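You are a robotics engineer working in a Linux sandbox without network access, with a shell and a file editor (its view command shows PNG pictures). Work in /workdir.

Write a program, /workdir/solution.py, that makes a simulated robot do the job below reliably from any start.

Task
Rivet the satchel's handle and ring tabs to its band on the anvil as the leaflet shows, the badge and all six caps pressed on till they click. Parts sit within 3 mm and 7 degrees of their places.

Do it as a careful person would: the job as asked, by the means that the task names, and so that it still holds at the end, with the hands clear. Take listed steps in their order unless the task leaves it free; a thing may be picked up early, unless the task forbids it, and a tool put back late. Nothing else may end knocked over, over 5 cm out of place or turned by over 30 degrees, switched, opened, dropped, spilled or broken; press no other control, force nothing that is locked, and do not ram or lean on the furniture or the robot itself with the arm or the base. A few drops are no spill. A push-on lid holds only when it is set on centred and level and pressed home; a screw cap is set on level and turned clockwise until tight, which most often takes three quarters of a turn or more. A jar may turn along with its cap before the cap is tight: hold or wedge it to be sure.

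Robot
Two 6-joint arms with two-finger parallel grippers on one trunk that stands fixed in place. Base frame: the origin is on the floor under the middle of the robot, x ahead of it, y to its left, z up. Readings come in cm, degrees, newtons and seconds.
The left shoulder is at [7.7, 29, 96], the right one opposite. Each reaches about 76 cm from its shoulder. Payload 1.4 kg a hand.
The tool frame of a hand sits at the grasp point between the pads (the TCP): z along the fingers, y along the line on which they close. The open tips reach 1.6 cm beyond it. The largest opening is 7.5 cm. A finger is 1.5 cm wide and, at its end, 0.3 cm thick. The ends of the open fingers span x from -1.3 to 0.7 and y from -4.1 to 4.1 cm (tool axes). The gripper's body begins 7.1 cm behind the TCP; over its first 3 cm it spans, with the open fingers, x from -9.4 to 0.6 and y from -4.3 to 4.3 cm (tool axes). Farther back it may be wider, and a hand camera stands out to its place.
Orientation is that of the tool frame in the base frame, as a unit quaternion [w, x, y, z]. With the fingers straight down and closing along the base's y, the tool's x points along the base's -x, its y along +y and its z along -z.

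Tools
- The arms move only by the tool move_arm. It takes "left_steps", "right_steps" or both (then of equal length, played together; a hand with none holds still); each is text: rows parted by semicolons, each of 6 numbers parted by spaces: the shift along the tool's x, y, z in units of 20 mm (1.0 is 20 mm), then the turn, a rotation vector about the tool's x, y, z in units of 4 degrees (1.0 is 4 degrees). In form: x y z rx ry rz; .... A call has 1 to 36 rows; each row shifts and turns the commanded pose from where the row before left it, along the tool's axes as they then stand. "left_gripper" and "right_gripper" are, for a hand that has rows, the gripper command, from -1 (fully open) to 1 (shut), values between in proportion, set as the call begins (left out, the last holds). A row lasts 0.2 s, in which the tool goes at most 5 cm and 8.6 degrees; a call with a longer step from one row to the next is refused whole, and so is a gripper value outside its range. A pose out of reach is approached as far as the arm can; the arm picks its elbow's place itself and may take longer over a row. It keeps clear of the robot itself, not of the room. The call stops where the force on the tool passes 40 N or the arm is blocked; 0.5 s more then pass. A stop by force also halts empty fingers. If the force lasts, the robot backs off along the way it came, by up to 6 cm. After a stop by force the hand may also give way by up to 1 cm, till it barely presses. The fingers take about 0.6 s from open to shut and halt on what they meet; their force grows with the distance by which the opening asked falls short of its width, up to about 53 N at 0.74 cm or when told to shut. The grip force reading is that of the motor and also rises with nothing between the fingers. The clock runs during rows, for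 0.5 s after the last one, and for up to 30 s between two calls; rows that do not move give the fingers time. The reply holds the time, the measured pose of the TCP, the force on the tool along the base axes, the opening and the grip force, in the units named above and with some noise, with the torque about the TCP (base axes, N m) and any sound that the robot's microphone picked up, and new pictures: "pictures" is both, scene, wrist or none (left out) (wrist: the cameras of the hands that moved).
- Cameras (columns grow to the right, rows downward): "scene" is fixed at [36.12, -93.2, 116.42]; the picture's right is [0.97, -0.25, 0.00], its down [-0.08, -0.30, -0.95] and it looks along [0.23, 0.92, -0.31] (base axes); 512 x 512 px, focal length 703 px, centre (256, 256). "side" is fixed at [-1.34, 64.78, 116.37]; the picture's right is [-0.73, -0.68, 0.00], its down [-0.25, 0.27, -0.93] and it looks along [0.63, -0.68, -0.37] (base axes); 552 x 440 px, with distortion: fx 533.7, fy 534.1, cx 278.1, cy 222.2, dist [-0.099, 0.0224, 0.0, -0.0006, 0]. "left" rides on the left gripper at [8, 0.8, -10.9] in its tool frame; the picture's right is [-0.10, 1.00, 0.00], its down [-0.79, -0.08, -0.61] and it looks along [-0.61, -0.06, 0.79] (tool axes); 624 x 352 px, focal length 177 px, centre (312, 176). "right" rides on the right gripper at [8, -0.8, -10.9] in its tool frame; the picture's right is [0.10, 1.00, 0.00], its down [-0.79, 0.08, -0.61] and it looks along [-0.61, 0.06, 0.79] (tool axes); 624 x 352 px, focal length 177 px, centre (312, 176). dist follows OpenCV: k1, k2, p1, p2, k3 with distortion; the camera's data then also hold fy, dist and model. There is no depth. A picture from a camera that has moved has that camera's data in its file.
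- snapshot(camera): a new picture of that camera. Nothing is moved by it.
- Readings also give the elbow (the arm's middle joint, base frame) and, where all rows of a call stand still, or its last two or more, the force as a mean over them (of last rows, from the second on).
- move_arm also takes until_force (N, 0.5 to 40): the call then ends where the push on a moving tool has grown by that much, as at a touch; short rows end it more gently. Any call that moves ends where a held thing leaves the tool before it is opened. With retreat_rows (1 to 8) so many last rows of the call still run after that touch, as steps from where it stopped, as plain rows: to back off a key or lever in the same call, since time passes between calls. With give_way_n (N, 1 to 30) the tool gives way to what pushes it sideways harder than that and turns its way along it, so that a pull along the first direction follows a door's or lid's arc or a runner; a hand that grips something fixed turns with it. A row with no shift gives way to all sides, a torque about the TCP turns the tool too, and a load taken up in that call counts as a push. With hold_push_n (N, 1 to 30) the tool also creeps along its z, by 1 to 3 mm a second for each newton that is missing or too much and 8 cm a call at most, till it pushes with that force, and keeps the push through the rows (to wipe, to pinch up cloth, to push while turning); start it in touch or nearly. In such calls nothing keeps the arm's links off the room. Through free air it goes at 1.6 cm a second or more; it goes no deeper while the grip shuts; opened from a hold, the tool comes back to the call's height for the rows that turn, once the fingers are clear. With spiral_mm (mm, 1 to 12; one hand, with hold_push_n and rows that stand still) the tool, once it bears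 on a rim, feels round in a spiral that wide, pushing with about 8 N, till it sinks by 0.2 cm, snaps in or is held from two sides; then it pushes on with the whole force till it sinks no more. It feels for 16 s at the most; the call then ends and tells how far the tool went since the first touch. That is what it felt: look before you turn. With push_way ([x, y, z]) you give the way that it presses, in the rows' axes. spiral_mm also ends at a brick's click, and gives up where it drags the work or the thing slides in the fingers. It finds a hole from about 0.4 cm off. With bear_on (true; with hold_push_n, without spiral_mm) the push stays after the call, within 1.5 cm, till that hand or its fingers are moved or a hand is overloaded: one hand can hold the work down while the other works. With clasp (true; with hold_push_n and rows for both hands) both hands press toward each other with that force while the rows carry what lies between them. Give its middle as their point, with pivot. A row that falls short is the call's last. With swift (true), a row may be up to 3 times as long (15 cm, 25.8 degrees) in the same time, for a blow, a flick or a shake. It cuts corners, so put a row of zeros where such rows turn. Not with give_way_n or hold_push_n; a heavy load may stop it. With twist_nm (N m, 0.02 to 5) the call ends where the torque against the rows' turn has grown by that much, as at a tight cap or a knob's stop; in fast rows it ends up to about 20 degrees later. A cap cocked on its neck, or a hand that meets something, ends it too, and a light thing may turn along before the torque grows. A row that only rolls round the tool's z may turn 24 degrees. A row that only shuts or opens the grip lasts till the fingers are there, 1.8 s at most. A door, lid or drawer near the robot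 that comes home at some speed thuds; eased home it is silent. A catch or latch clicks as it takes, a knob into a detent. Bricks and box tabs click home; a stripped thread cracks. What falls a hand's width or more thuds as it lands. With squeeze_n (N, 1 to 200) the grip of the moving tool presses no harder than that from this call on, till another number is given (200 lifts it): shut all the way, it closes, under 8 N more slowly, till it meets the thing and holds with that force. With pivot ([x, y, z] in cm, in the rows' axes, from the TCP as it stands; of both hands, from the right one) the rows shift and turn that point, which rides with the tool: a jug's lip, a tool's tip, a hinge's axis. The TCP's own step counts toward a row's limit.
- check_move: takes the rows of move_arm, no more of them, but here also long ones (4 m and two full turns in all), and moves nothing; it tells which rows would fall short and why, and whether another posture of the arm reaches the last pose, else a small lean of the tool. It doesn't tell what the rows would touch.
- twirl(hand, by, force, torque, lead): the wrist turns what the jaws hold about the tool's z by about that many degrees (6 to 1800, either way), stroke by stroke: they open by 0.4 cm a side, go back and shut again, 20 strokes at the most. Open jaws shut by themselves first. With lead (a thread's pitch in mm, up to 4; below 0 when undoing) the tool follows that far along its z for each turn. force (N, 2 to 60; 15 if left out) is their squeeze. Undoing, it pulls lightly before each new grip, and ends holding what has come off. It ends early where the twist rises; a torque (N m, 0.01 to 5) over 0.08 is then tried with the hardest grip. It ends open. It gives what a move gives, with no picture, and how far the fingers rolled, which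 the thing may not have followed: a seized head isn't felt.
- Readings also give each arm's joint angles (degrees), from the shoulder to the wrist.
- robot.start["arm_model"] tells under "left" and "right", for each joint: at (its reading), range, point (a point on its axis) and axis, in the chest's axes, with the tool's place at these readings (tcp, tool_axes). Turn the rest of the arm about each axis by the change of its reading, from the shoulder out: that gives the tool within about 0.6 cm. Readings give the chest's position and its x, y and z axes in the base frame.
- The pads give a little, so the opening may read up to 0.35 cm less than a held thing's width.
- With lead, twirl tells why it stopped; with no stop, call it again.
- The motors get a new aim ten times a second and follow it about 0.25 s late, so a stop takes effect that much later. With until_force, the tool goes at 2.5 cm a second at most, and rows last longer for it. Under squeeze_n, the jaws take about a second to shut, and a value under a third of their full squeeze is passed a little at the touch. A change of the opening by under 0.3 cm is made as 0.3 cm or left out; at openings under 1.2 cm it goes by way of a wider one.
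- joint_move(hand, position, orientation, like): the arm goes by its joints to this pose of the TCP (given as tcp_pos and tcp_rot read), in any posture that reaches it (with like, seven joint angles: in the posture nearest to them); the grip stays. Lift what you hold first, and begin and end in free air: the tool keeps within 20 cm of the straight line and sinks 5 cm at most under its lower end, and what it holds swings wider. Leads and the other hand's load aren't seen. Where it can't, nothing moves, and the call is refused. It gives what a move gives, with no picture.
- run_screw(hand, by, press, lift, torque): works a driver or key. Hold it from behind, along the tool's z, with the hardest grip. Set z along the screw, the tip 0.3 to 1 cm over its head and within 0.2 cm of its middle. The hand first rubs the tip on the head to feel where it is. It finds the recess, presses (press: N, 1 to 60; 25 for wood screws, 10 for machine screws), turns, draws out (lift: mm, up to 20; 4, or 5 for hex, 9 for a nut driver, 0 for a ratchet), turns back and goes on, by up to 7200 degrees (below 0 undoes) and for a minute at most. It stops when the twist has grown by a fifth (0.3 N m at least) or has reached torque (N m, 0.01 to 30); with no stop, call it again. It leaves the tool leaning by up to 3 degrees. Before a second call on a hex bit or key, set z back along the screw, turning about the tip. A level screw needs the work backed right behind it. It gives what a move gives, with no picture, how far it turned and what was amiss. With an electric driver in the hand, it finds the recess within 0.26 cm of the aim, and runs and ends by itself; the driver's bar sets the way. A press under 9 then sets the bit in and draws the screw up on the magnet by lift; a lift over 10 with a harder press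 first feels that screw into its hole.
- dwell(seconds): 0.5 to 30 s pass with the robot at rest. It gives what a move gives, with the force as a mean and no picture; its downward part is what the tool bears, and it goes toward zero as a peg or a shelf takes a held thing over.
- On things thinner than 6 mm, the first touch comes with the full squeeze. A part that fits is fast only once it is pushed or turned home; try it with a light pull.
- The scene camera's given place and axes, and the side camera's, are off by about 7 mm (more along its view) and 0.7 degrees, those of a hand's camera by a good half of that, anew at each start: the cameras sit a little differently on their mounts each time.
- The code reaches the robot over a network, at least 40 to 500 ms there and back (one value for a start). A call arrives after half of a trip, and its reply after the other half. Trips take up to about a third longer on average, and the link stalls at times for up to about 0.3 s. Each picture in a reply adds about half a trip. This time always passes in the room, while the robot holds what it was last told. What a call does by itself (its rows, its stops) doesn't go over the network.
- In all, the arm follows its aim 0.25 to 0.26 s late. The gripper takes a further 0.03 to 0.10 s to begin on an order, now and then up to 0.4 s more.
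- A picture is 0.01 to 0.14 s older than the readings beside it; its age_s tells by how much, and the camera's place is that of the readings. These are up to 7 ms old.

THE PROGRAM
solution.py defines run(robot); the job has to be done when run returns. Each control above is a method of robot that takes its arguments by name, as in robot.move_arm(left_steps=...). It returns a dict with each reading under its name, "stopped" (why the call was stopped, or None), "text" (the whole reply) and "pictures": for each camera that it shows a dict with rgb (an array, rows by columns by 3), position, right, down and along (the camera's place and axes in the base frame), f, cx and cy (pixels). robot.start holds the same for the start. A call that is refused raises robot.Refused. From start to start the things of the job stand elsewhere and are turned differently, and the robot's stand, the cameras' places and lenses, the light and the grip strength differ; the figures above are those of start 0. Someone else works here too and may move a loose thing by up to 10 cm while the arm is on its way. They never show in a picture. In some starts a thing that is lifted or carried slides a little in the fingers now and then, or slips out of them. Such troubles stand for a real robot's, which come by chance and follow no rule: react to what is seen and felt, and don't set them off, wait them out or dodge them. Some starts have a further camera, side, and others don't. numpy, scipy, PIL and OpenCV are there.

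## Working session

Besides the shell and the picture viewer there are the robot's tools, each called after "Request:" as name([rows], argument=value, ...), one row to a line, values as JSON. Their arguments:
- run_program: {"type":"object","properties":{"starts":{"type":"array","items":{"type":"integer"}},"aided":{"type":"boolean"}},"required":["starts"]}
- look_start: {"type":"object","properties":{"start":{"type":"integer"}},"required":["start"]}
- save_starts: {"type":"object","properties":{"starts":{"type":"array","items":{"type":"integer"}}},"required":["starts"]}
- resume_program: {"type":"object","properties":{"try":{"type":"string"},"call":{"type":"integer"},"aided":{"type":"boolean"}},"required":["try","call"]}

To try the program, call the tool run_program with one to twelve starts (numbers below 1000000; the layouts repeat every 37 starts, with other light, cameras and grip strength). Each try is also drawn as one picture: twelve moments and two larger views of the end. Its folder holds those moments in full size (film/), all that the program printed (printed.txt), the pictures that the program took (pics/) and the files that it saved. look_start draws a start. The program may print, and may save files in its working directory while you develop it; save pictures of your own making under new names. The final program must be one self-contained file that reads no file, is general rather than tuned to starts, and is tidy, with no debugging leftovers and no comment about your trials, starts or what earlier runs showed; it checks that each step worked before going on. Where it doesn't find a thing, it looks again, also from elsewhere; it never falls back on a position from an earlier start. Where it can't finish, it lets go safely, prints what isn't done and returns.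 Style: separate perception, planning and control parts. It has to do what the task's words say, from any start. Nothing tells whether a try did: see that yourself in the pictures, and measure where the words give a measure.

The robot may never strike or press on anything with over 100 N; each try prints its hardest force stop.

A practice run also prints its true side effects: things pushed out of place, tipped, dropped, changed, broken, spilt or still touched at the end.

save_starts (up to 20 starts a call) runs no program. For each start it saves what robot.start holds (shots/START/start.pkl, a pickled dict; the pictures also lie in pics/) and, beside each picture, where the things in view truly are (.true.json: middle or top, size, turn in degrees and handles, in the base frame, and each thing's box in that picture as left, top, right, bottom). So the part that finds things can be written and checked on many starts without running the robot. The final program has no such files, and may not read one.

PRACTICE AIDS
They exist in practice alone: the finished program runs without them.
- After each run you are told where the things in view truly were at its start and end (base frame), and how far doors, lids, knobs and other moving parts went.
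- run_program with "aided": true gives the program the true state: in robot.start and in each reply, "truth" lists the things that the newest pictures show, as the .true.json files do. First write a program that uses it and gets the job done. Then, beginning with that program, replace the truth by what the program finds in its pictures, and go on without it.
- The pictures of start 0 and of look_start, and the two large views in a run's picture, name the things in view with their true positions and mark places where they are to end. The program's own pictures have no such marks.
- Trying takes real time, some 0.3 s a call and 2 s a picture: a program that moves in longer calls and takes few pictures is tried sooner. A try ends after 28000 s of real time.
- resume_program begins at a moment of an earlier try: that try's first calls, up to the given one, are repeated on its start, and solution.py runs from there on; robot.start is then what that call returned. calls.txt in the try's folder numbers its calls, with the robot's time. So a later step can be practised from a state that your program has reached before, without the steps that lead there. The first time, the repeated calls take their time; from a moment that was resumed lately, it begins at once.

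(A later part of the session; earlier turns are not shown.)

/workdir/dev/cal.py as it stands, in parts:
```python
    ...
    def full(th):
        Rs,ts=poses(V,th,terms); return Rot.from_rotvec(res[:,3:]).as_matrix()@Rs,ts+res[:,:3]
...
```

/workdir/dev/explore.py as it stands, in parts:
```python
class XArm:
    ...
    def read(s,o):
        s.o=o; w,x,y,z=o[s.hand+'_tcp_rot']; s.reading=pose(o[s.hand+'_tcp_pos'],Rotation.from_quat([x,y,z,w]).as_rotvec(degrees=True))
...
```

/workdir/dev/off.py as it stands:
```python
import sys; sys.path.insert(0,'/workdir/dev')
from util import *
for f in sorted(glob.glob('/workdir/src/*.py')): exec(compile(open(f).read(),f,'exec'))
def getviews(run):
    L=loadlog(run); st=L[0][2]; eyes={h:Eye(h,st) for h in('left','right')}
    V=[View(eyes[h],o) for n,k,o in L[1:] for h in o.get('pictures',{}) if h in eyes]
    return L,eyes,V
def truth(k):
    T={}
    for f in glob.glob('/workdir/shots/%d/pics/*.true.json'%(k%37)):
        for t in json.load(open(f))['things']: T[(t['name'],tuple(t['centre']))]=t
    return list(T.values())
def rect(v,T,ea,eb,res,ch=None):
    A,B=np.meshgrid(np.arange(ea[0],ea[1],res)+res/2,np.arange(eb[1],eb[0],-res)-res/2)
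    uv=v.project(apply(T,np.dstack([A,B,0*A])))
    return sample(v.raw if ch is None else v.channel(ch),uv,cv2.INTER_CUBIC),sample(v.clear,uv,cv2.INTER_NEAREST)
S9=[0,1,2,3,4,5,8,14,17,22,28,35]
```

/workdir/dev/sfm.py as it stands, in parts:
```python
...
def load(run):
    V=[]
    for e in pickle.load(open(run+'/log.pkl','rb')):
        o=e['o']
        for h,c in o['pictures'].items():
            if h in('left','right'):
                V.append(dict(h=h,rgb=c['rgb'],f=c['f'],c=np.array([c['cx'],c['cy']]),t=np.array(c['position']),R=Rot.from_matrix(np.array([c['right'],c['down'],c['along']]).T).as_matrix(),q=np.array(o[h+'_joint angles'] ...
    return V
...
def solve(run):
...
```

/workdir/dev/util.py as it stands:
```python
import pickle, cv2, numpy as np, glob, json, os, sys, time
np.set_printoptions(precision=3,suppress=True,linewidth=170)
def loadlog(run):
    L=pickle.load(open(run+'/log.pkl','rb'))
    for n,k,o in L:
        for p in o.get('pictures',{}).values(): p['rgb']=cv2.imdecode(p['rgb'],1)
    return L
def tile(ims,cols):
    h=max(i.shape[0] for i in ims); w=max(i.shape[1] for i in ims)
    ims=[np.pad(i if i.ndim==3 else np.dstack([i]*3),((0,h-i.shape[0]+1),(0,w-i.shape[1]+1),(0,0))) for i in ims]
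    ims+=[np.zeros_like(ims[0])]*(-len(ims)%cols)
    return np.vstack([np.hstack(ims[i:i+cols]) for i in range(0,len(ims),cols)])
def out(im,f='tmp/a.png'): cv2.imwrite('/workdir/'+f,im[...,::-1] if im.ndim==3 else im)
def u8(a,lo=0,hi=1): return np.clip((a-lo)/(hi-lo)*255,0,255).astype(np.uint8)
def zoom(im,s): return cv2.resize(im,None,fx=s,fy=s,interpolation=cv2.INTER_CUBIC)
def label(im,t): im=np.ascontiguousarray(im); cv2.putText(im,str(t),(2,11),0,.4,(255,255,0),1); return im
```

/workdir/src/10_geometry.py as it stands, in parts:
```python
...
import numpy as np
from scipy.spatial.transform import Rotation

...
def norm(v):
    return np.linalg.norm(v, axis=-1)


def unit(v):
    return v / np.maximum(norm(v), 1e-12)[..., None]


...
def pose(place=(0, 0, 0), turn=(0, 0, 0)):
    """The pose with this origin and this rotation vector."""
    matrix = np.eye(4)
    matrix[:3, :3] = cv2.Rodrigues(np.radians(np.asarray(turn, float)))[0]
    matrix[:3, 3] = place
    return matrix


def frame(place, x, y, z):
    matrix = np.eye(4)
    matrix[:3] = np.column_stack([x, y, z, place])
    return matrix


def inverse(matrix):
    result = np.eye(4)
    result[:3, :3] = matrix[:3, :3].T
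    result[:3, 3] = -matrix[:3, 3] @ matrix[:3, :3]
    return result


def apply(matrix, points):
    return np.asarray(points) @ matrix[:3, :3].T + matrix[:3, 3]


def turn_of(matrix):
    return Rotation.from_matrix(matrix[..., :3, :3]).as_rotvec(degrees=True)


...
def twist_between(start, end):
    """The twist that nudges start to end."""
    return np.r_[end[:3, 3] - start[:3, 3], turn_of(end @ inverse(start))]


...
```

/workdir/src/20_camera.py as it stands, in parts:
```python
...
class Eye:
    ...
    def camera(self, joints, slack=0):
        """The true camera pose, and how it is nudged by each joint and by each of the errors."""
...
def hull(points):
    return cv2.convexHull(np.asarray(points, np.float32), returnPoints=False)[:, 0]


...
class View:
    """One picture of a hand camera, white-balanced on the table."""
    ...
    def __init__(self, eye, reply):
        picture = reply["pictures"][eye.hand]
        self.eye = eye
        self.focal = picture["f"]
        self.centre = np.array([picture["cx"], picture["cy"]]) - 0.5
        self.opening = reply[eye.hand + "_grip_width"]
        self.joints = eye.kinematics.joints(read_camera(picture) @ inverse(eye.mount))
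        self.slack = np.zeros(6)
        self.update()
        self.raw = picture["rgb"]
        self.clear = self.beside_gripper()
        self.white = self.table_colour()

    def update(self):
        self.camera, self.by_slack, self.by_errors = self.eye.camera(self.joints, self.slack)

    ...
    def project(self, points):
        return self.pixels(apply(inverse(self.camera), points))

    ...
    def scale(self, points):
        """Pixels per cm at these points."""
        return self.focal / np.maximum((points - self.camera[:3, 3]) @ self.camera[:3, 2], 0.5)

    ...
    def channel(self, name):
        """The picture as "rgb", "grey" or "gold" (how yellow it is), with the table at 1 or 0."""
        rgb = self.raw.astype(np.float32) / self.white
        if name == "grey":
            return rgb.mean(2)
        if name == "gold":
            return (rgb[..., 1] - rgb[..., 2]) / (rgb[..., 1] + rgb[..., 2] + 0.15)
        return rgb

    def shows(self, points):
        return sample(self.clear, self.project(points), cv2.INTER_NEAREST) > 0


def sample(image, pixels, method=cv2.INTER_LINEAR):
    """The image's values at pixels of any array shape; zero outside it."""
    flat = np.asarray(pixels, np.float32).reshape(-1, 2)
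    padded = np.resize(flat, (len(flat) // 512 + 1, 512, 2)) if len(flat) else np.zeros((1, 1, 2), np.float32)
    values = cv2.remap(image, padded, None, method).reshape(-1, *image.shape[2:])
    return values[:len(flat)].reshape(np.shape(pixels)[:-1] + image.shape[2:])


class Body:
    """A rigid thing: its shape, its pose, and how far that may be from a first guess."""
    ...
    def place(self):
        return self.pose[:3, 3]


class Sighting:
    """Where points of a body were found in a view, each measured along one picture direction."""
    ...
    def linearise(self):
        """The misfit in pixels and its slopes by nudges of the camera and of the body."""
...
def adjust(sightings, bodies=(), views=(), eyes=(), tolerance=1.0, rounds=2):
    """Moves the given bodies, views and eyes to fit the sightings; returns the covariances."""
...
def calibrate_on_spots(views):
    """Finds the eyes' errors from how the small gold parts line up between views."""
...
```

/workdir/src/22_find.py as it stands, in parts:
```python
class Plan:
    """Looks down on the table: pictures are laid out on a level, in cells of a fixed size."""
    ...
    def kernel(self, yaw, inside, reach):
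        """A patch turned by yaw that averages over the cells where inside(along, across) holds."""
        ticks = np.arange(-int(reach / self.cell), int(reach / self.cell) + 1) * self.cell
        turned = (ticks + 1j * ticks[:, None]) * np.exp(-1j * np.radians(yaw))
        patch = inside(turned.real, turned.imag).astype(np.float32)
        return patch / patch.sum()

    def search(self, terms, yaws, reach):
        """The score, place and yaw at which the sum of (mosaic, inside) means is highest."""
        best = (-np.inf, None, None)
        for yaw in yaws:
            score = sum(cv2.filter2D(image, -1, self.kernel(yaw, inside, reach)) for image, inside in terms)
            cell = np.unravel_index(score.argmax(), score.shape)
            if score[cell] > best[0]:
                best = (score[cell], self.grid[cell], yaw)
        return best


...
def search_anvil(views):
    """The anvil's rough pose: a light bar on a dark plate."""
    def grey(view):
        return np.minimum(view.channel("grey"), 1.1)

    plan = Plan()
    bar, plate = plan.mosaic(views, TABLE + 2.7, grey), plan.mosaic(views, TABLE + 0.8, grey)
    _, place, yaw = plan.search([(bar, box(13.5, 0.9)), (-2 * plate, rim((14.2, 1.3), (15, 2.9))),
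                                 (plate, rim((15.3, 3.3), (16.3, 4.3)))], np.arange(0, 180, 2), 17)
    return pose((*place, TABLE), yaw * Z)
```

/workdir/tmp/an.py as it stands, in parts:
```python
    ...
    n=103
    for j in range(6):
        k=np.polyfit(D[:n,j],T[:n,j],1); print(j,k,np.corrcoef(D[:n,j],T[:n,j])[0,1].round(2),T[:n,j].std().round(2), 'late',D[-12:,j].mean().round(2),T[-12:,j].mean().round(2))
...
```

View /workdir/tmp/a.png

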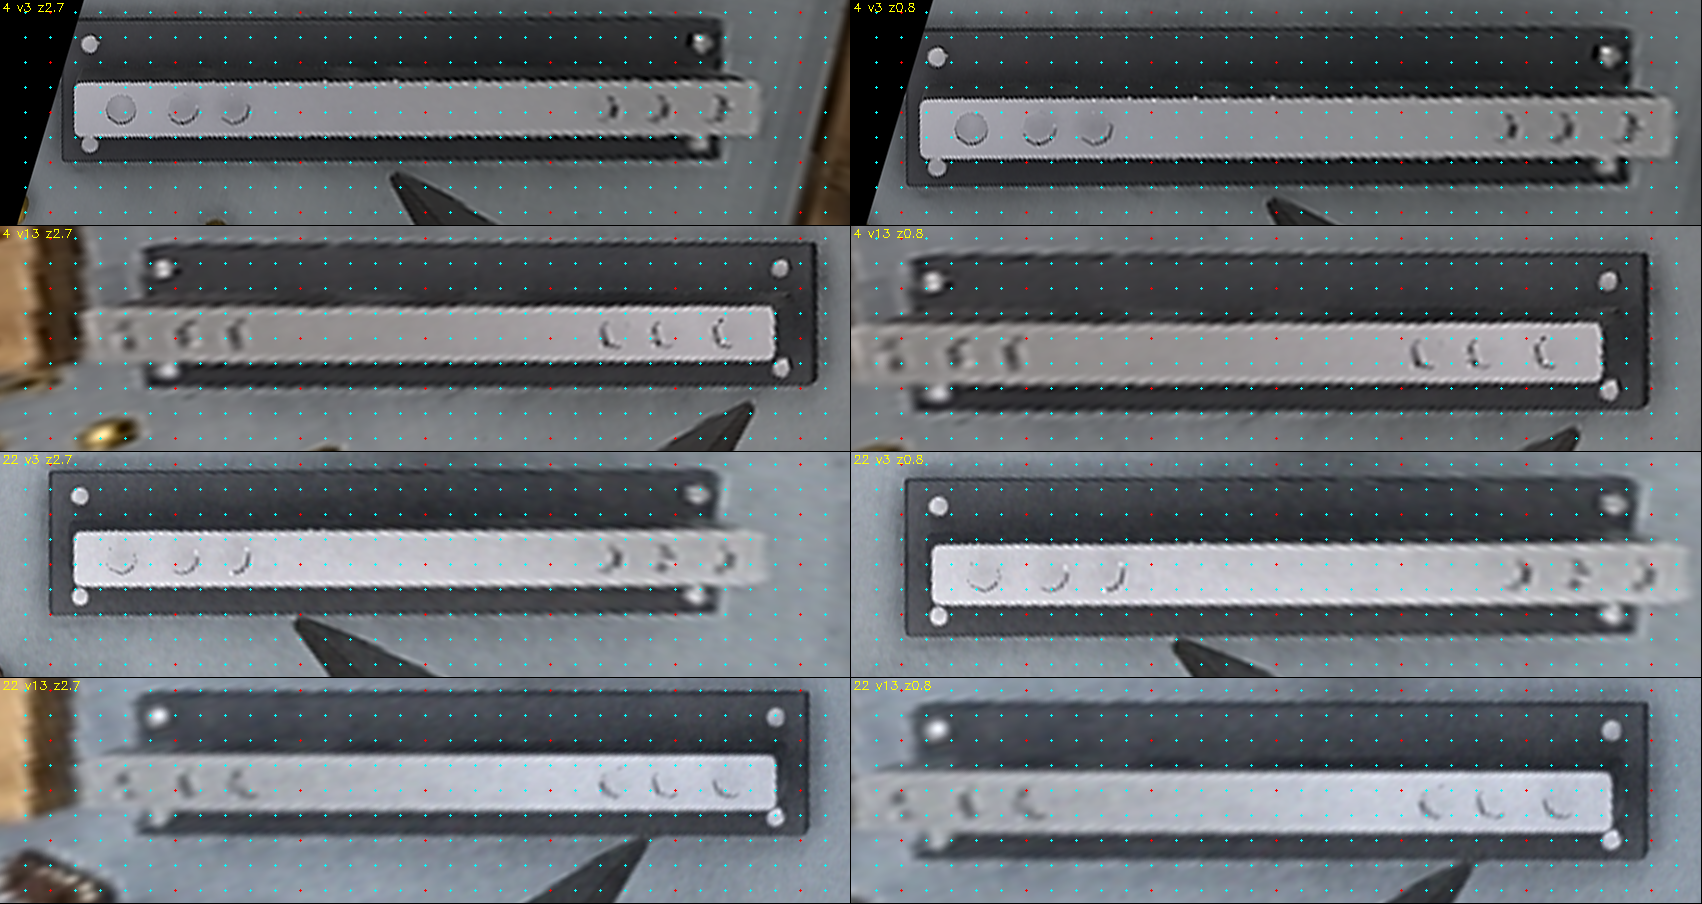

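```bash
cd /workdir; sed -i 's/^from scipy.spatial.transform import Rotation/from scipy.spatial import ConvexHull\nfrom scipy.spatial.transform import Rotation/' src/10_geometry.py; cat > src/21_shapes.py <<'E'


class Piece:
    """A convex piece of a shape. Its look names a channel and whether it is high (1), low (-1)
    or just different (0) inside the outline; a piece with no look only hides things."""

    def __init__(self, corners, look=None, solid=True):
        self.corners, self.look = np.array(corners, float), look
        self.planes = np.unique(ConvexHull(self.corners).equations.round(6), axis=0) if solid else None

    def crossed(self, origin, points, margin):
        """How far along each sight line (1 is at the point) it enters the piece; inf if never."""
        gap = -(self.planes[:, :3] @ origin + self.planes[:, 3] - margin)
        rate = (points - origin) @ self.planes[:, :3].T
        share = gap / np.where(abs(rate) < 1e-9, 1e-9, rate)
        enter = np.where(rate <= -1e-9, share, 0).max(1)
        return np.where(enter < np.where(rate > -1e-9, share, np.inf).min(1), enter, np.inf)


def prism(outline, *levels):
    return np.vstack([np.c_[outline, np.full(len(outline), level)] for level in levels])


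def circle(radius, x=0.0, y=0.0, count=16):
    angles = np.arange(count) * 2 * np.pi / count
    return np.c_[np.cos(angles), np.sin(angles)] * radius + [x, y]


def rectangle(half_length, half_width, corner=0.0):
    signs = np.array([(1, 1), (-1, 1), (-1, -1), (1, -1)])
    centres = signs * [half_length - corner, half_width - corner]
    return np.vstack([circle(corner, *centre, count=16 if corner else 1) for centre in centres])


def turned(*profile):
    """The corners of a round piece, from (radius, height) pairs."""
    return np.vstack([prism(circle(radius), level) for radius, level in profile])


def outer_frame(view, body):
    return view.fingers @ body.pose if body.holder is view.eye else body.pose


def outline_samples(view, body, blockers=(), spacing=2.0):
    """Yields each look with the visible points of its outlines, their pixels and outward normals."""
    placed = outer_frame(view, body)
    to_camera = inverse(view.camera) @ placed
    origin = inverse(to_camera)[:3, 3]
    for piece in body.shape:
        seen = apply(to_camera, piece.corners)
        if piece.look is None or seen[:, 2].min() < 1.5:
            continue
        order = hull(view.pixels(seen))
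        corners, seen = piece.corners[order], seen[order]
        sides = np.roll(view.pixels(seen), -1, 0) - view.pixels(seen)
        lengths = np.maximum(norm(sides), 1e-6)
        count = int(np.clip(lengths.sum() / spacing, 10, 700))
        run = (np.arange(count) + 0.5) / count * lengths.sum()
        side = np.searchsorted(np.cumsum(lengths), run)
        after = (side + 1) % len(corners)
        share = 1 - (np.cumsum(lengths)[side] - run) / lengths[side]
        share = share * seen[side, 2] / (share * seen[side, 2] + (1 - share) * seen[after, 2])
        points = corners[side] + share[:, None] * (corners[after] - corners[side])
        normals = unit(sides[side])[:, ::-1] * [1, -1]
        pixels = view.pixels(apply(to_camera, points))
        keep = np.all([sample(view.clear, pixels + step * normals, cv2.INTER_NEAREST) for step in (-2, 2)], 0)
        margin = 1.0 / view.scale(placed[:3, 3])
        for other in body.shape:
            if other is not piece and other.planes is not None and keep.any():
                if other.look == piece.look:
                    keep &= np.isinf(other.crossed(origin, points, 0.5 * margin))
                else:
                    keep &= other.crossed(origin, points, -0.02) > 0.995
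        for blocker in blockers:
            if blocker is not body and blocker.holder in (None, view.eye):
                inward = inverse(outer_frame(view, blocker)) @ placed
                for other in blocker.shape:
                    if other.planes is not None and keep.any():
                        keep &= other.crossed(apply(inward, origin), apply(inward, points), 2 * margin) > 1
        if keep.any():
            yield piece.look, points[keep], pixels[keep], normals[keep]


def trace(view, body, reach=2.0, blockers=(), noise=0.6):
    """Finds the body's outlines within about reach pixels of where its pose puts them."""
    steps = np.arange(-np.ceil(reach + 2.5), np.ceil(reach + 2.5) + 0.1, 0.5)
    found, tried = [], 0
    for (name, sign), points, pixels, normals in outline_samples(view, body, blockers):
        spots = pixels[:, None] + steps[:, None] * normals[:, None]
        sideways = normals[:, None, ::-1] * [0.7, -0.7]
        profile = sum(sample(view.channel(name), spots + k * sideways) for k in (-1, 0, 1)) / 3
        change = profile[:, :-3] - profile[:, 3:]
        change = np.maximum(sign * change, 0) if sign else norm(change) / np.sqrt(3)
        offsets = (steps[:-3] + steps[3:]) / 2
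        peak = np.argmax(change * np.exp(-0.5 * (offsets / reach) ** 2) * (abs(offsets) <= reach + 0.5), 1)
        near = abs(offsets - offsets[peak, None]) <= 1.6
        strength = np.max(change * near, 1)
        weight = np.maximum(change - 0.5 * strength[:, None], 0) * near + 1e-9
        shift = weight @ offsets / weight.sum(1)
        good = strength > 0.04
        tried += len(points)
        found.append((points[good], normals[good], (pixels + shift[:, None] * normals)[good],
                      noise * np.hypot(1, 0.08 / strength[good])))
    if not found:
        found = [(np.zeros((0, 3)), np.zeros((0, 2)), np.zeros((0, 2)), np.zeros(0))]
    sighting = Sighting(view, body, *map(np.concatenate, zip(*found)))
    sighting.tried = tried
    return sighting


LIGHT, DARK, GOLD, ANY = ("grey", 1), ("grey", -1), ("gold", 1), ("rgb", 0)


def anvil_shape(d):
    return ([Piece(prism(rectangle(d[0], d[1]), 0, d[2]), DARK),
             Piece(prism(rectangle(d[3], d[4]), d[2], d[5])),
             Piece(prism(rectangle(d[3], d[4], 0.15), d[5]), LIGHT, solid=False)]
            + [Piece(prism(circle(d[9], x * d[6], y * d[7]), d[8]), LIGHT, solid=False)
               for x in (-1, 1) for y in (-1, 1)])
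E
python - <<'E'
s=open('src/20_camera.py').read()
s=s.replace('''        rgb = self.raw.astype(np.float32) / self.white
        if name == "grey":
            return rgb.mean(2)
        if name == "gold":
            return (rgb[..., 1] - rgb[..., 2]) / (rgb[..., 1] + rgb[..., 2] + 0.15)
        return rgb
''','''        if name not in self.channels:
            image = self.raw.astype(np.float32) / self.white
            if name == "grey":
                image = image.mean(2)
            elif name == "gold":
                image = (image[..., 1] - image[..., 2]) / (image[..., 1] + image[..., 2] + 0.15)
            self.channels[name] = image
        return self.channels[name]
''').replace('''        self.raw = picture["rgb"]
''','''        self.raw, self.channels = picture["rgb"], {}
''')
open('src/20_camera.py','w').write(s)
s=open('src/22_find.py').read()
s=s.replace("""    plan = Plan()
    bar""","""    plan = Plan(low=(22, -36), high=(72, 42))
    bar""").replace("np.arange(0, 180, 2)","np.arange(46, 135, 2)").replace("self.kernel(yaw, inside, reach))","self.kernel(yaw, inside, reach), borderType=cv2.BORDER_REPLICATE)")
open('src/22_find.py','w').write(s)
E
cat >> dev/off.py <<'E'
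def draw(v,bodies,s=3,box=None,blockers=(),found=True,reach=2):
    im=zoom(v.raw,s).copy(); U=[]
    for b in bodies:
        for look,P,uv,n in outline_samples(v,b,blockers):
            U.append(uv)
            for p in uv: cv2.circle(im,tuple(((p+.5)*s-.5).round().astype(int)),0 if s<6 else 1,(255,0,0),-1)
    if box is not None:
        if np.isscalar(box):
            c=np.vstack(U).mean(0) if U else v.project(outer_frame(v,bodies[0])[:3,3]); c=np.clip(c,box,[624-box,352-box]); box=(c[0]-box,c[1]-box,c[0]+box,c[1]+box)
        x0,y0,x1,y1=[int(a)*s for a in box]; im=im[y0:y1,x0:x1]
    return im
E
cat > tmp/t.py <<'E'
exec(open('/workdir/dev/off.py').read())
d=np.array([15.1,3.1,.8,13.85,1.1,2.7,13.5,2.2,.9,.33])
D=[]
for k in S9:
    L,eyes,V=getviews('runs/009_start%d'%k); t=time.time()
    marks,S=calibrate_on_spots(V); A=Body(anvil_shape(d),search_anvil(V),(1,1,.0,0,0,2))
    for r in (4,3):
        adjust([trace(v,A,r) for v in V],[A],tolerance=r/2)
    for r in (3,2,1.5):
        T=[trace(v,A,r,noise=1) for v in V]; adjust(S+T,[A]+marks,V,list(eyes.values()),tolerance=r/3)
    e=np.concatenate([s.linearise()[0] for s in T])
    print(k,A.place,turn_of(A.pose),'%.1f'%(time.time()-t),len(e),np.median(abs(e)).round(2),np.std([v.slack for v in V],0))
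    D.append((A,eyes,V,marks,S))
    if k==22: out(tile([draw(V[i],[A],3,(130,0,470,170)) for i in (1,3,7,13)],2))
for A,eyes,V,marks,S in D:
    for v in V: v.channels={}
pickle.dump(D,open('tmp/D.pkl','wb'))
E
python tmp/t.py
```

```text
0 [51.74  -1.737 74.   ] [-0.   -0.   89.77] 2.4 4331 0.24 [0.077 0.012 0.029 0.021 0.04  0.023]
1 [41.359  8.835 74.   ] [-0.    0.   90.06] 2.6 5838 0.29 [0.086 0.015 0.035 0.029 0.033 0.026]
2 [46.102  8.952 74.   ] [-0.     0.    89.672] 2.6 5373 0.18 [0.083 0.016 0.029 0.017 0.016 0.024]
3 [46.483  9.12  74.   ] [-0.    -0.    90.213] 2.5 5414 0.19 [0.066 0.013 0.029 0.021 0.023 0.018]
4 [47.215 -6.138 74.   ] [-0.    -0.    90.132] 2.4 5512 0.16 [0.072 0.011 0.023 0.02  0.029 0.019]
5 [56.713  4.012 74.   ] [-0.    -0.    89.973] 2.4 3310 0.24 [0.075 0.013 0.027 0.017 0.026 0.019]
8 [41.443 14.484 74.   ] [-0.    -0.    90.393] 2.4 5769 0.3 [0.082 0.011 0.031 0.025 0.028 0.024]
14 [51.798  9.024 74.   ] [-0.    -0.    89.748] 2.2 4355 0.22 [0.053 0.016 0.032 0.021 0.023 0.021]
17 [47.375  8.827 74.   ] [-0.    -0.    90.095] 2.5 5387 0.25 [0.072 0.01  0.025 0.02  0.04  0.027]
22 [47.131 -1.243 74.   ] [-0.    -0.    90.009] 2.4 5321 0.19 [0.071 0.012 0.022 0.017 0.042 0.026]
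28 [52.103 -1.296 74.   ] [-0.    -0.    89.926] 2.3 4426 0.27 [0.062 0.013 0.029 0.024 0.047 0.026]
35 [46.926 -6.169 74.   ] [-0.     0.    90.107] 2.2 5150 0.23 [0.06  0.012 0.026 0.019 0.025 0.016]
```

View /workdir/tmp/a.png

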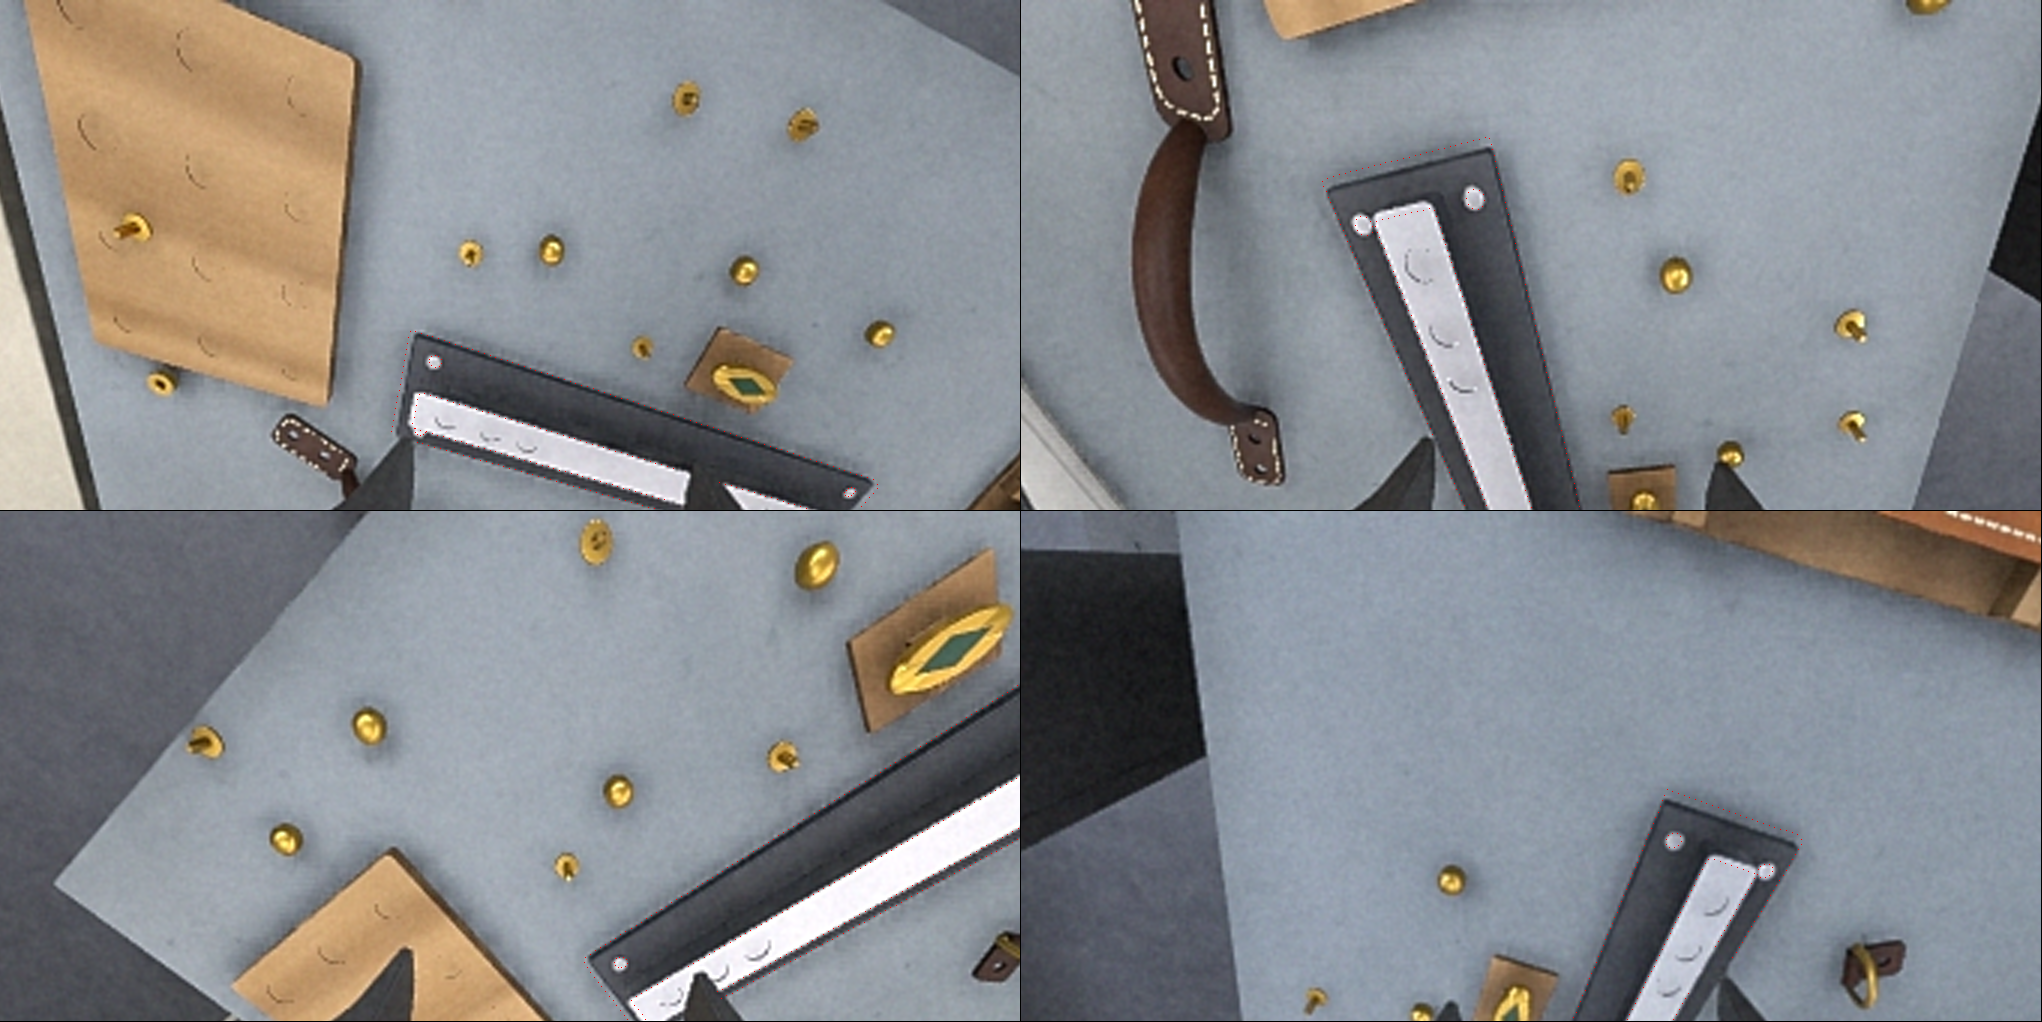

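```bash
cd /workdir; cat > dev/dims.py <<'E'
from scipy.spatial import cKDTree
def dimrows(s,fn,d,blockers=()):
    "slope of each misfit by the dims, and edge polarity"
    b=s.body; keep=b.shape
    def samp(dd):
        b.shape=SH(fn,dd); o=list(outline_samples(s.view,b,blockers))
        return np.vstack([x[1] for x in o]),np.vstack([x[2] for x in o]),np.concatenate([np.full(len(x[1]),x[0][1]) for x in o]),np.vstack([x[3] for x in o])
    J=np.zeros((len(s.points),len(d)))
    P,U,sg,N=samp(d); i0=cKDTree(np.c_[P,N]).query(np.c_[s.points,s.directions])[1]
    for k in range(len(d)):
        P2,U2,_,N2=samp(d+1e-3*np.eye(len(d))[k]); dist,i=cKDTree(np.c_[P2,N2*.01]).query(np.c_[s.points,s.directions*.01])
        J[:,k]=np.clip(np.sum((U2[i]-U[i0])*s.directions,1)/1e-3*(dist<.02),-60,60)
    b.shape=keep
    return J,sg[i0]
_c={}
def SH(fn,d):
    k=(fn,tuple(d))
    if k not in _c: _c[k]=fn(d)
    return _c[k]
def dimsystem(T,other,fn,d,bodies,views,eyes,tol,blockers=(),biaseyes=None):
    "reduced normal equations for dims; T are sightings of the shape"
    slots,size={},len(d)
    be=biaseyes or []
    for it in (*bodies,*views,*eyes):
        w=len(Eye.SPREAD) if it in eyes else 6; slots[it]=np.arange(size,size+w); size+=w
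    for e in be: slots[(e,'b')]=np.arange(size,size+1); size+=1
    W=np.concatenate([np.zeros(len(d))]+[b.spread**-2. for b in bodies]+[View.SLACK**-2.]*len(views)+[Eye.SPREAD**-2.]*len(eyes)+[np.ones(len(be))*4])
    g=W*np.concatenate([np.zeros(len(d))]+[twist_between(b.guess,b.pose) for b in bodies]+[v.slack for v in views]+[e.errors for e in eyes]+[np.zeros(len(be))]); H=np.diag(W)
    for s in T+other:
        if not len(s.points): continue
        r,bc,bb=s.linearise(); v=s.view
        bl=[(slots[i],j) for i,j in((s.body,bb),(v,bc@v.by_slack),(v.eye,bc@v.by_errors)) if i in slots]
        if any(s is t for t in T):
            J,sg=dimrows(s,fn,d,blockers); bl.append((np.arange(len(d)),J))
            if be: bl.append((slots[(v.eye,'b')],sg[:,None]*1.))
        if not bl: continue
        ix=np.concatenate([b[0] for b in bl]); J=np.hstack([b[1] for b in bl]); w=s.noise**-2./(1+(r/tol)**2)
        H[np.ix_(ix,ix)]+=J.T@(J*w[:,None]); g[ix]+=J.T@(w*r)
    n=len(d); K=np.linalg.solve(H[n:,n:],np.c_[H[n:,:n],g[n:]])
    return H[:n,:n]-H[:n,n:]@K[:,:n],g[:n]-H[:n,n:]@K[:,n],(lambda dd:-(K[:,n]+K[:,:n]@dd)[len(K)-len(be):])
E
cat > tmp/t.py <<'E'
exec(open('/workdir/dev/off.py').read()); exec(open('/workdir/dev/dims.py').read())
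d=np.array([15.0,3.1,.8,13.95,1.1,2.7,13.5,2.2,.9,.33])
D=pickle.load(open('tmp/D.pkl','rb'))
for it in range(3):
    H=np.eye(len(d))*10; g=0; F=[]; each=[]
    for A,eyes,V,marks,S in D:
        A.shape=anvil_shape(d)
        for r in (2,1.5):
            T=[trace(v,A,r,noise=1) for v in V]; adjust(S+T,[A]+marks,V,list(eyes.values()),tolerance=.6)
        h,gg,f=dimsystem(T,S,anvil_shape,d,[A]+marks,V,list(eyes.values()),.6,biaseyes=list(eyes.values())); H=H+h; g=g+gg; F.append(f)
        each.append(d-np.linalg.solve(h+10*np.eye(len(d)),gg))
        for v in V: v.channels={}
    dd=-np.linalg.solve(H,g); d=d+dd
    print(d,np.std(each,0),np.median(abs(np.concatenate([s.linearise()[0] for s in T]))),sep='\n'); print(np.array([f(dd) for f in F]).round(2).tolist())
pickle.dump(D,open('tmp/D.pkl','wb'))
E
time python tmp/t.py
```

```text
[14.905  3.153  0.732 14.033  1.116  2.591 13.553  2.203  0.912  0.345]
[0.032 0.032 0.114 0.05  0.01  0.053 0.03  0.01  0.051 0.01 ]
0.23178420942611133
[[0.18, 0.03], [0.17, 0.19], [0.01, 0.2], [0.07, 0.18], [0.05, 0.03], [0.07, 0.15], [0.17, 0.19], [0.1, 0.17], [0.23, 0.04], [0.11, 0.07], [0.12, 0.21], [0.14, 0.14]]
[14.876  3.18   0.664 14.064  1.12   2.54  13.569  2.209  0.898  0.353]
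[0.022 0.016 0.044 0.02  0.007 0.021 0.02  0.008 0.027 0.006]
0.2037838469211941
[[0.17, 0.02], [0.17, 0.18], [0.03, 0.2], [0.07, 0.17], [0.05, 0.03], [0.04, 0.17], [0.16, 0.18], [0.09, 0.17], [0.23, 0.04], [0.12, 0.07], [0.11, 0.19], [0.13, 0.14]]
[14.886  3.194  0.602 14.091  1.126  2.505 13.585  2.213  0.871  0.362]
[0.033 0.02  0.046 0.027 0.009 0.023 0.029 0.012 0.029 0.005]
0.19139846973372698
[[0.14, -0.01], [0.15, 0.15], [-0.0, 0.17], [0.04, 0.14], [0.01, -0.01], [0.01, 0.12], [0.14, 0.16], [0.05, 0.13], [0.19, 0.01], [0.08, 0.04], [0.07, 0.16], [0.09, 0.1]]
real	0m18.608s
user	0m28.058s
sys	0m0.287s
```

```bash
cd /workdir; python - <<'E'
s=open('src/21_shapes.py').read()
s=s.replace("prism(rectangle(d[0], d[1]), 0, d[2]), DARK","prism(rectangle(d[0], d[1], 0.1), d[2], 0.8), DARK").replace("rectangle(d[3], d[4]), d[2], d[5]","rectangle(d[3], d[4]), 0.8, d[5]")
open('src/21_shapes.py','w').write(s)
s=open('tmp/t.py').read().replace("d=np.array([15.0,3.1,.8,13.95,1.1,2.7,13.5,2.2,.9,.33])","d=np.array([14.89,3.2,.2,14.1,1.12,2.7,13.6,2.21,1.05,.36])").replace("range(3)","range(6)").replace("; print(np.array([f(dd) for f in F]).round(2).tolist())","")
s=s.replace("pickle.dump(D","A,eyes,V,marks,S=pickle.load(open('tmp/D.pkl','rb'))[4] if 0 else D[9]\nout(tile([draw(V[3],[A],8,(225,40,325,110)),draw(V[13],[A],8,(320,80,420,150)),draw(V[7],[A],8,(310,100,410,170)),draw(V[12],[A],8,(330,0,430,70))],2))\nfor v in V: v.channels={}\npickle.dump(D")
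open('tmp/t.py','w').write(s)
E
time python tmp/t.py
```

```text
[14.88   3.197  0.211 14.088  1.125  2.699 13.58   2.21   1.063  0.361]
[0.029 0.014 0.027 0.026 0.008 0.026 0.025 0.011 0.018 0.004]
0.18032211578790225
[14.864  3.196  0.228 14.072  1.125  2.708 13.564  2.208  1.074  0.363]
[0.028 0.018 0.032 0.018 0.008 0.033 0.023 0.011 0.018 0.007]
0.16469593491025236
[14.863  3.197  0.232 14.07   1.125  2.71  13.562  2.208  1.077  0.363]
[0.028 0.017 0.034 0.019 0.008 0.034 0.024 0.011 0.019 0.007]
0.1577966632174821
[14.867  3.199  0.235 14.072  1.125  2.712 13.564  2.208  1.079  0.363]
[0.027 0.017 0.031 0.019 0.008 0.034 0.021 0.009 0.021 0.006]
0.15802678602609177
[14.866  3.199  0.238 14.071  1.125  2.713 13.563  2.208  1.08   0.363]
[0.028 0.018 0.03  0.021 0.008 0.033 0.021 0.009 0.02  0.007]
0.15929065782042784
[14.86   3.197  0.234 14.066  1.125  2.711 13.559  2.207  1.078  0.363]
[0.028 0.019 0.029 0.017 0.008 0.03  0.022 0.011 0.016 0.006]
0.1586037503270603
real	0m41.109s
user	1m0.620s
sys	0m0.607s
```

View /workdir/tmp/a.png

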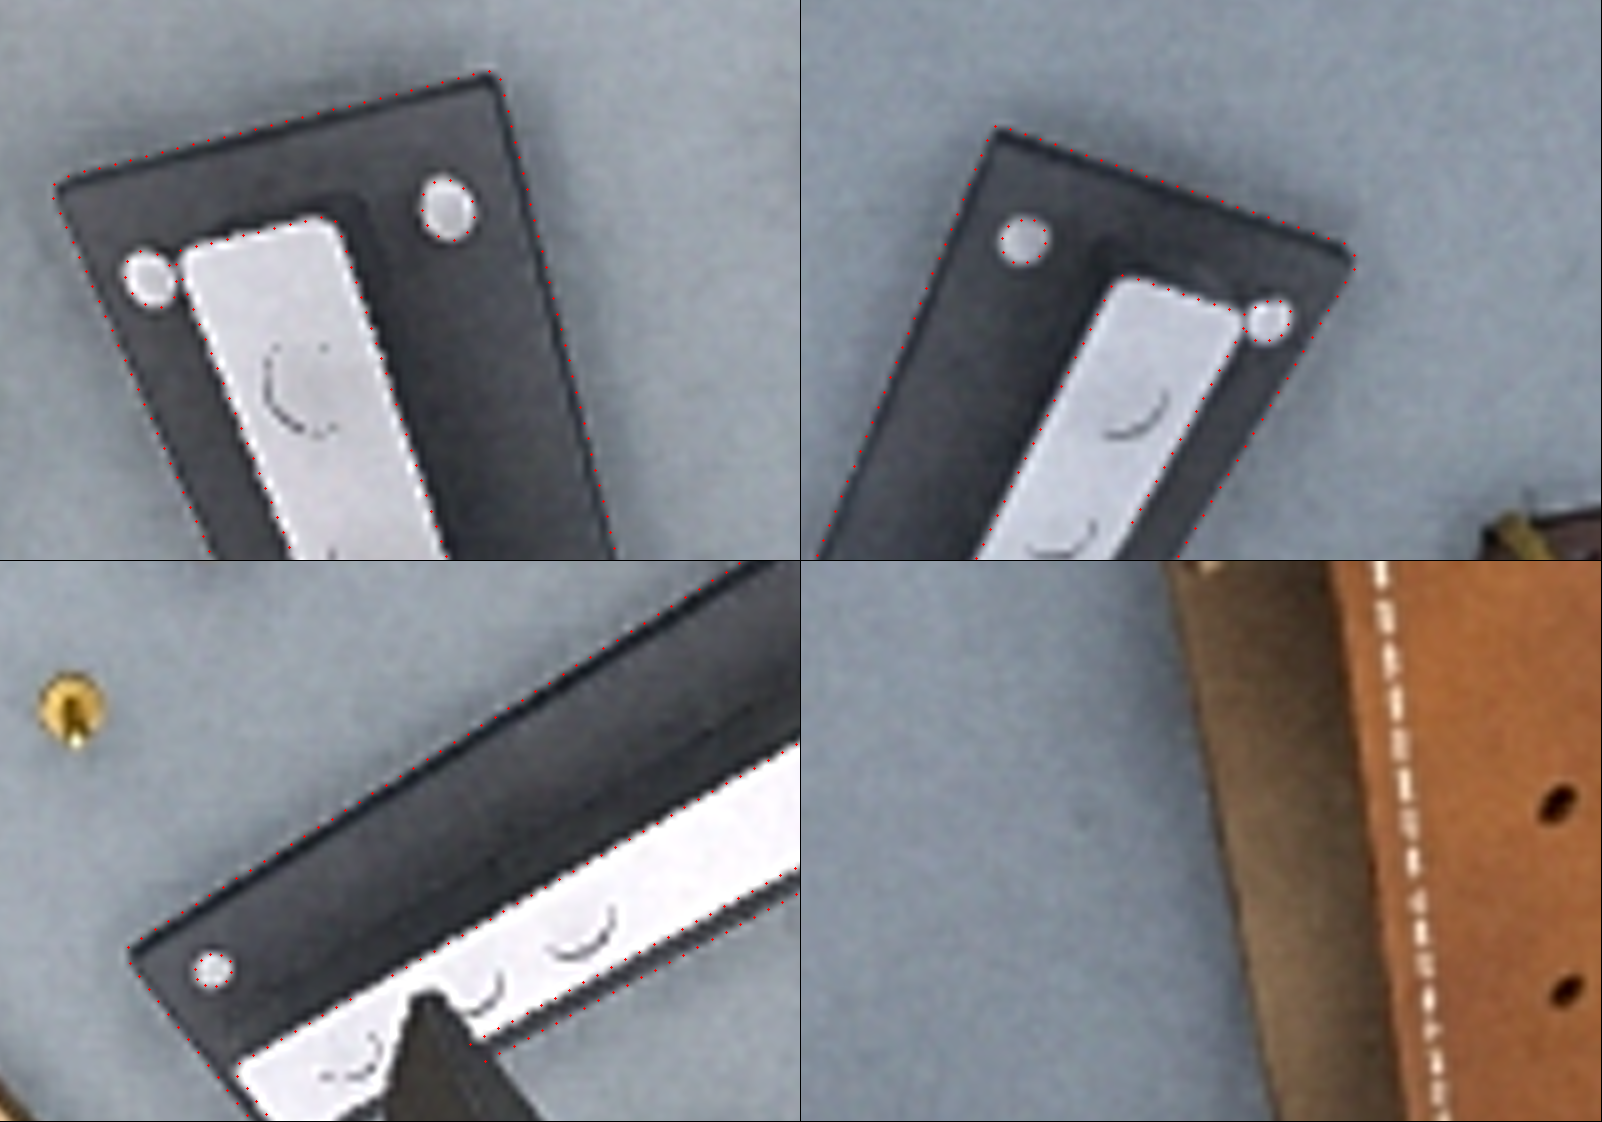

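```bash
cd /workdir; python - <<'E'
s=open('src/21_shapes.py').read()
s=s[:s.index("def anvil_shape")]+'''ANVIL_TOP = 2.5
ANVIL = ([Piece(prism(rectangle(14.9, 3.2, 0.1), 0, 0.58), DARK),
          Piece(prism(rectangle(14.1, 1.12), 0.58, ANVIL_TOP)),
          Piece(prism(rectangle(14.1, 1.12, 0.15), ANVIL_TOP), LIGHT, solid=False)]
         + [Piece(prism(circle(0.36, x, y), 0.86), LIGHT, solid=False)
            for x in (-13.6, 13.6) for y in (-2.2, 2.2)])
'''
open('src/21_shapes.py','w').write(s)
E
cat >> dev/off.py <<'E'
def calib(V):
    eyes=list({v.eye:0 for v in V})
    marks,S=calibrate_on_spots(V); A=Body(ANVIL,search_anvil(V),(1,1,.0,0,0,2))
    for r in (4,3): adjust([trace(v,A,r) for v in V],[A],tolerance=r/2)
    for r in (3,2,1.5,1.5):
        T=[trace(v,A,r,noise=1) for v in V]; adjust(S+T,[A]+marks,V,eyes,tolerance=r/3)
    return A,marks,S,T
def facing(v,o,ext,res,ch=None):
    d=unit(o-v.camera[:3,3]); a=unit(np.cross(d,Z)); b=np.cross(a,d)
    return rect(v,frame(o,a,b,-d),(-ext,ext),(-ext,ext),res,ch)[0]
def nearest(V,p,k):
    return sorted([v for v in V if v.shows(p+np.array([[1,1,0],[-1,-1,0],[1,-1,1],[-1,1,1]])*.7).all()],key=lambda v:-v.scale(p))[:k]
E
cat > tmp/t.py <<'E'
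exec(open('/workdir/dev/off.py').read())
L,eyes,V=getviews('runs/009_start0')
for e in pickle.load(open('runs/005_start0/log.pkl','rb')):
    for h in e['o']['pictures']: V.append(View(eyes[h],e['o']))
A,marks,S,T=calib(V[:20])
for v in V[20:]: v.update()
for r in (4,3,2,1.5,1.5):
    T=[trace(v,A,r,noise=1) for v in V]; adjust(S+T,[A]+marks,V,list(eyes.values()),tolerance=r/3)
print(np.median(abs(np.concatenate([s.linearise()[0] for s in T]))),np.std([v.slack for v in V],0))
good=[m for m in marks if sum(s.body is m for s in S)>=3]
ims=[]
for m in good[:12]:
    for v in nearest(V,m.place,3):
        el=np.degrees(np.arcsin(unit(v.camera[:3,3]-m.place)[2]))
        ims+=[label(facing(v,m.place+.2*Z,1.3,.02),'%d,%d el%d'%(*m.place[:2],el)),u8(facing(v,m.place+.2*Z,1.3,.02,'gold'),0,.7)]
out(tile(ims,12))
for v in V: v.channels={}
pickle.dump((A,eyes,V,marks,S),open('tmp/D0.pkl','wb'))
E
python tmp/t.py
```

```text
0.14036534854372462 [0.078 0.021 0.037 0.027 0.03  0.024]
```

View /workdir/tmp/a.png

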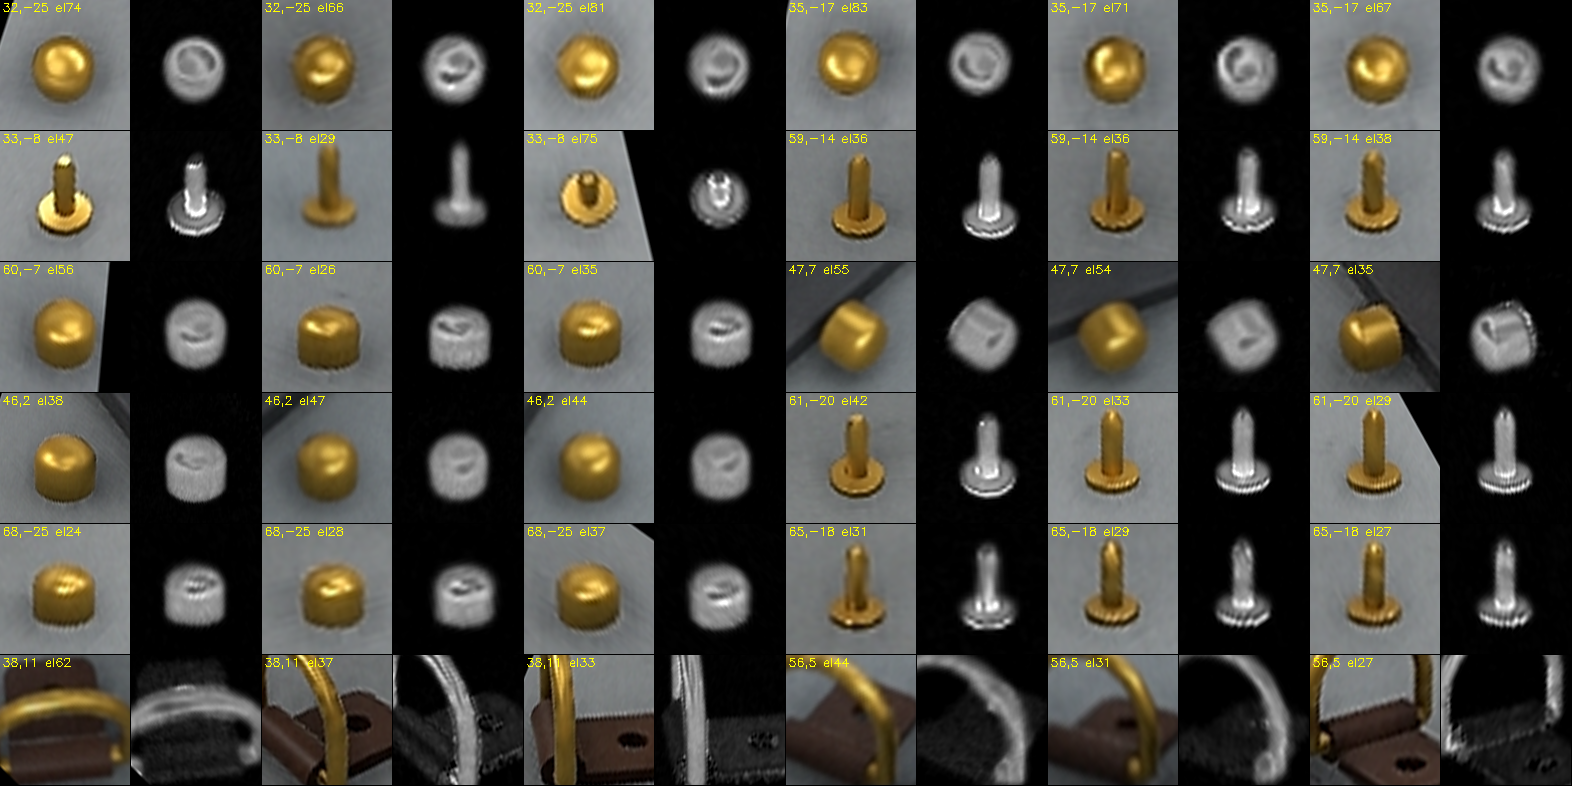

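```bash
cd /workdir; cat > tmp/t.py <<'E'
exec(open('/workdir/dev/off.py').read()); exec(open('/workdir/dev/dims.py').read())
A,eyes,V,marks,S=pickle.load(open('tmp/D0.pkl','rb'))
def post(d): return [Piece(turned((d[0],0),(d[0],d[1])),GOLD),Piece(turned((d[2],0.05),(d[2],d[3]),(d[4],d[5])),GOLD)]
def cap(d): return [Piece(turned((d[0],0),(d[0],d[1]),(d[0]*.85,d[1]+(d[2]-d[1])*.53),(d[0]*.5,d[1]+(d[2]-d[1])*.87),(.05,d[2])),GOLD)]
G=np.array([m.place for m in marks])
def near(p): return G[norm(G[:,:2]-p).argmin()]
allb=[];TT=[]
for fn,d,P in((post,np.array([.55,.16,.21,1.3,.08,1.6]),[(33.5,-8),(59.5,-14),(61,-20),(65.5,-18)]),(cap,np.array([.6,.65,.97]),[(32.5,-25),(35.5,-17),(60,-7),(46.5,2.5),(68,-25)])):
    B=[Body(fn(d),pose((*near(p)[:2],74)),(1,1,1,0,0,0)) for p in P]
    for it in range(8):
        for b in B: b.shape=fn(d)
        T=[trace(v,b,2 if it<3 else 1.5,[A]) for b in B for v in nearest(V,b.place,10)]
        adjust(T,B,V,tolerance=.7) if 0 else adjust(T,B,tolerance=.7)
        if it>1:
            H,g,_=dimsystem(T,[],fn,d,B,[],[],.7,[A]); d=d-np.linalg.solve(H+30*np.eye(len(d)),g)
    print(d,np.median(abs(np.concatenate([s.linearise()[0] for s in T]))),np.array([b.place for b in B]))
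ims=[]
for p in ((38.6,11.8,75.5),(56.5,5.0,75.5)):
    for v in nearest(V,np.array(p),5): ims.append(label(facing(v,np.array(p),2.5,.016),'el%d'%np.degrees(np.arcsin(unit(v.camera[:3,3]-p)[2]))))
for m in marks: print(m.place,sum(s.body is m for s in S),end='; ')
out(tile(ims,5))
E
python tmp/t.py
```

```text
[0.539 0.117 0.189 1.313 0.133 1.468] 0.3124483626255099 [[ 33.849  -8.938  74.048]
 [ 60.187 -14.536  73.812]
 [ 61.778 -21.008  73.836]
 [ 65.935 -18.292  73.79 ]]
[0.584 0.611 0.944] 0.28109936960544246 [[ 32.869 -25.55   74.131]
 [ 35.521 -17.509  74.135]
 [ 60.622  -7.631  73.83 ]
 [ 46.846   2.268  73.936]
 [ 68.452 -25.061  73.807]]
[ 32.857 -25.575  74.445] 10; [ 35.505 -17.521  74.429] 13; [33.84  -8.909 74.303] 13; [ 59.961 -14.566  74.335] 4; [60.597 -7.604 74.191] 9; [47.971  7.354 74.599] 12; [ 43.507 -19.732  74.405] 2; [46.853  2.283 74.357] 13; [ 61.692 -20.981  74.202] 4; [ 68.406 -25.061  74.166] 4; [ 65.824 -18.278  74.235] 3; [ 55.443 -25.163  74.449] 1; [38.765 11.896 74.781] 3; [56.795  5.355 74.717] 4; [70.026 35.599 75.713] 5; [ 32.813 -25.42   74.529] 2; [38.042 11.55  74.449] 1; 
```

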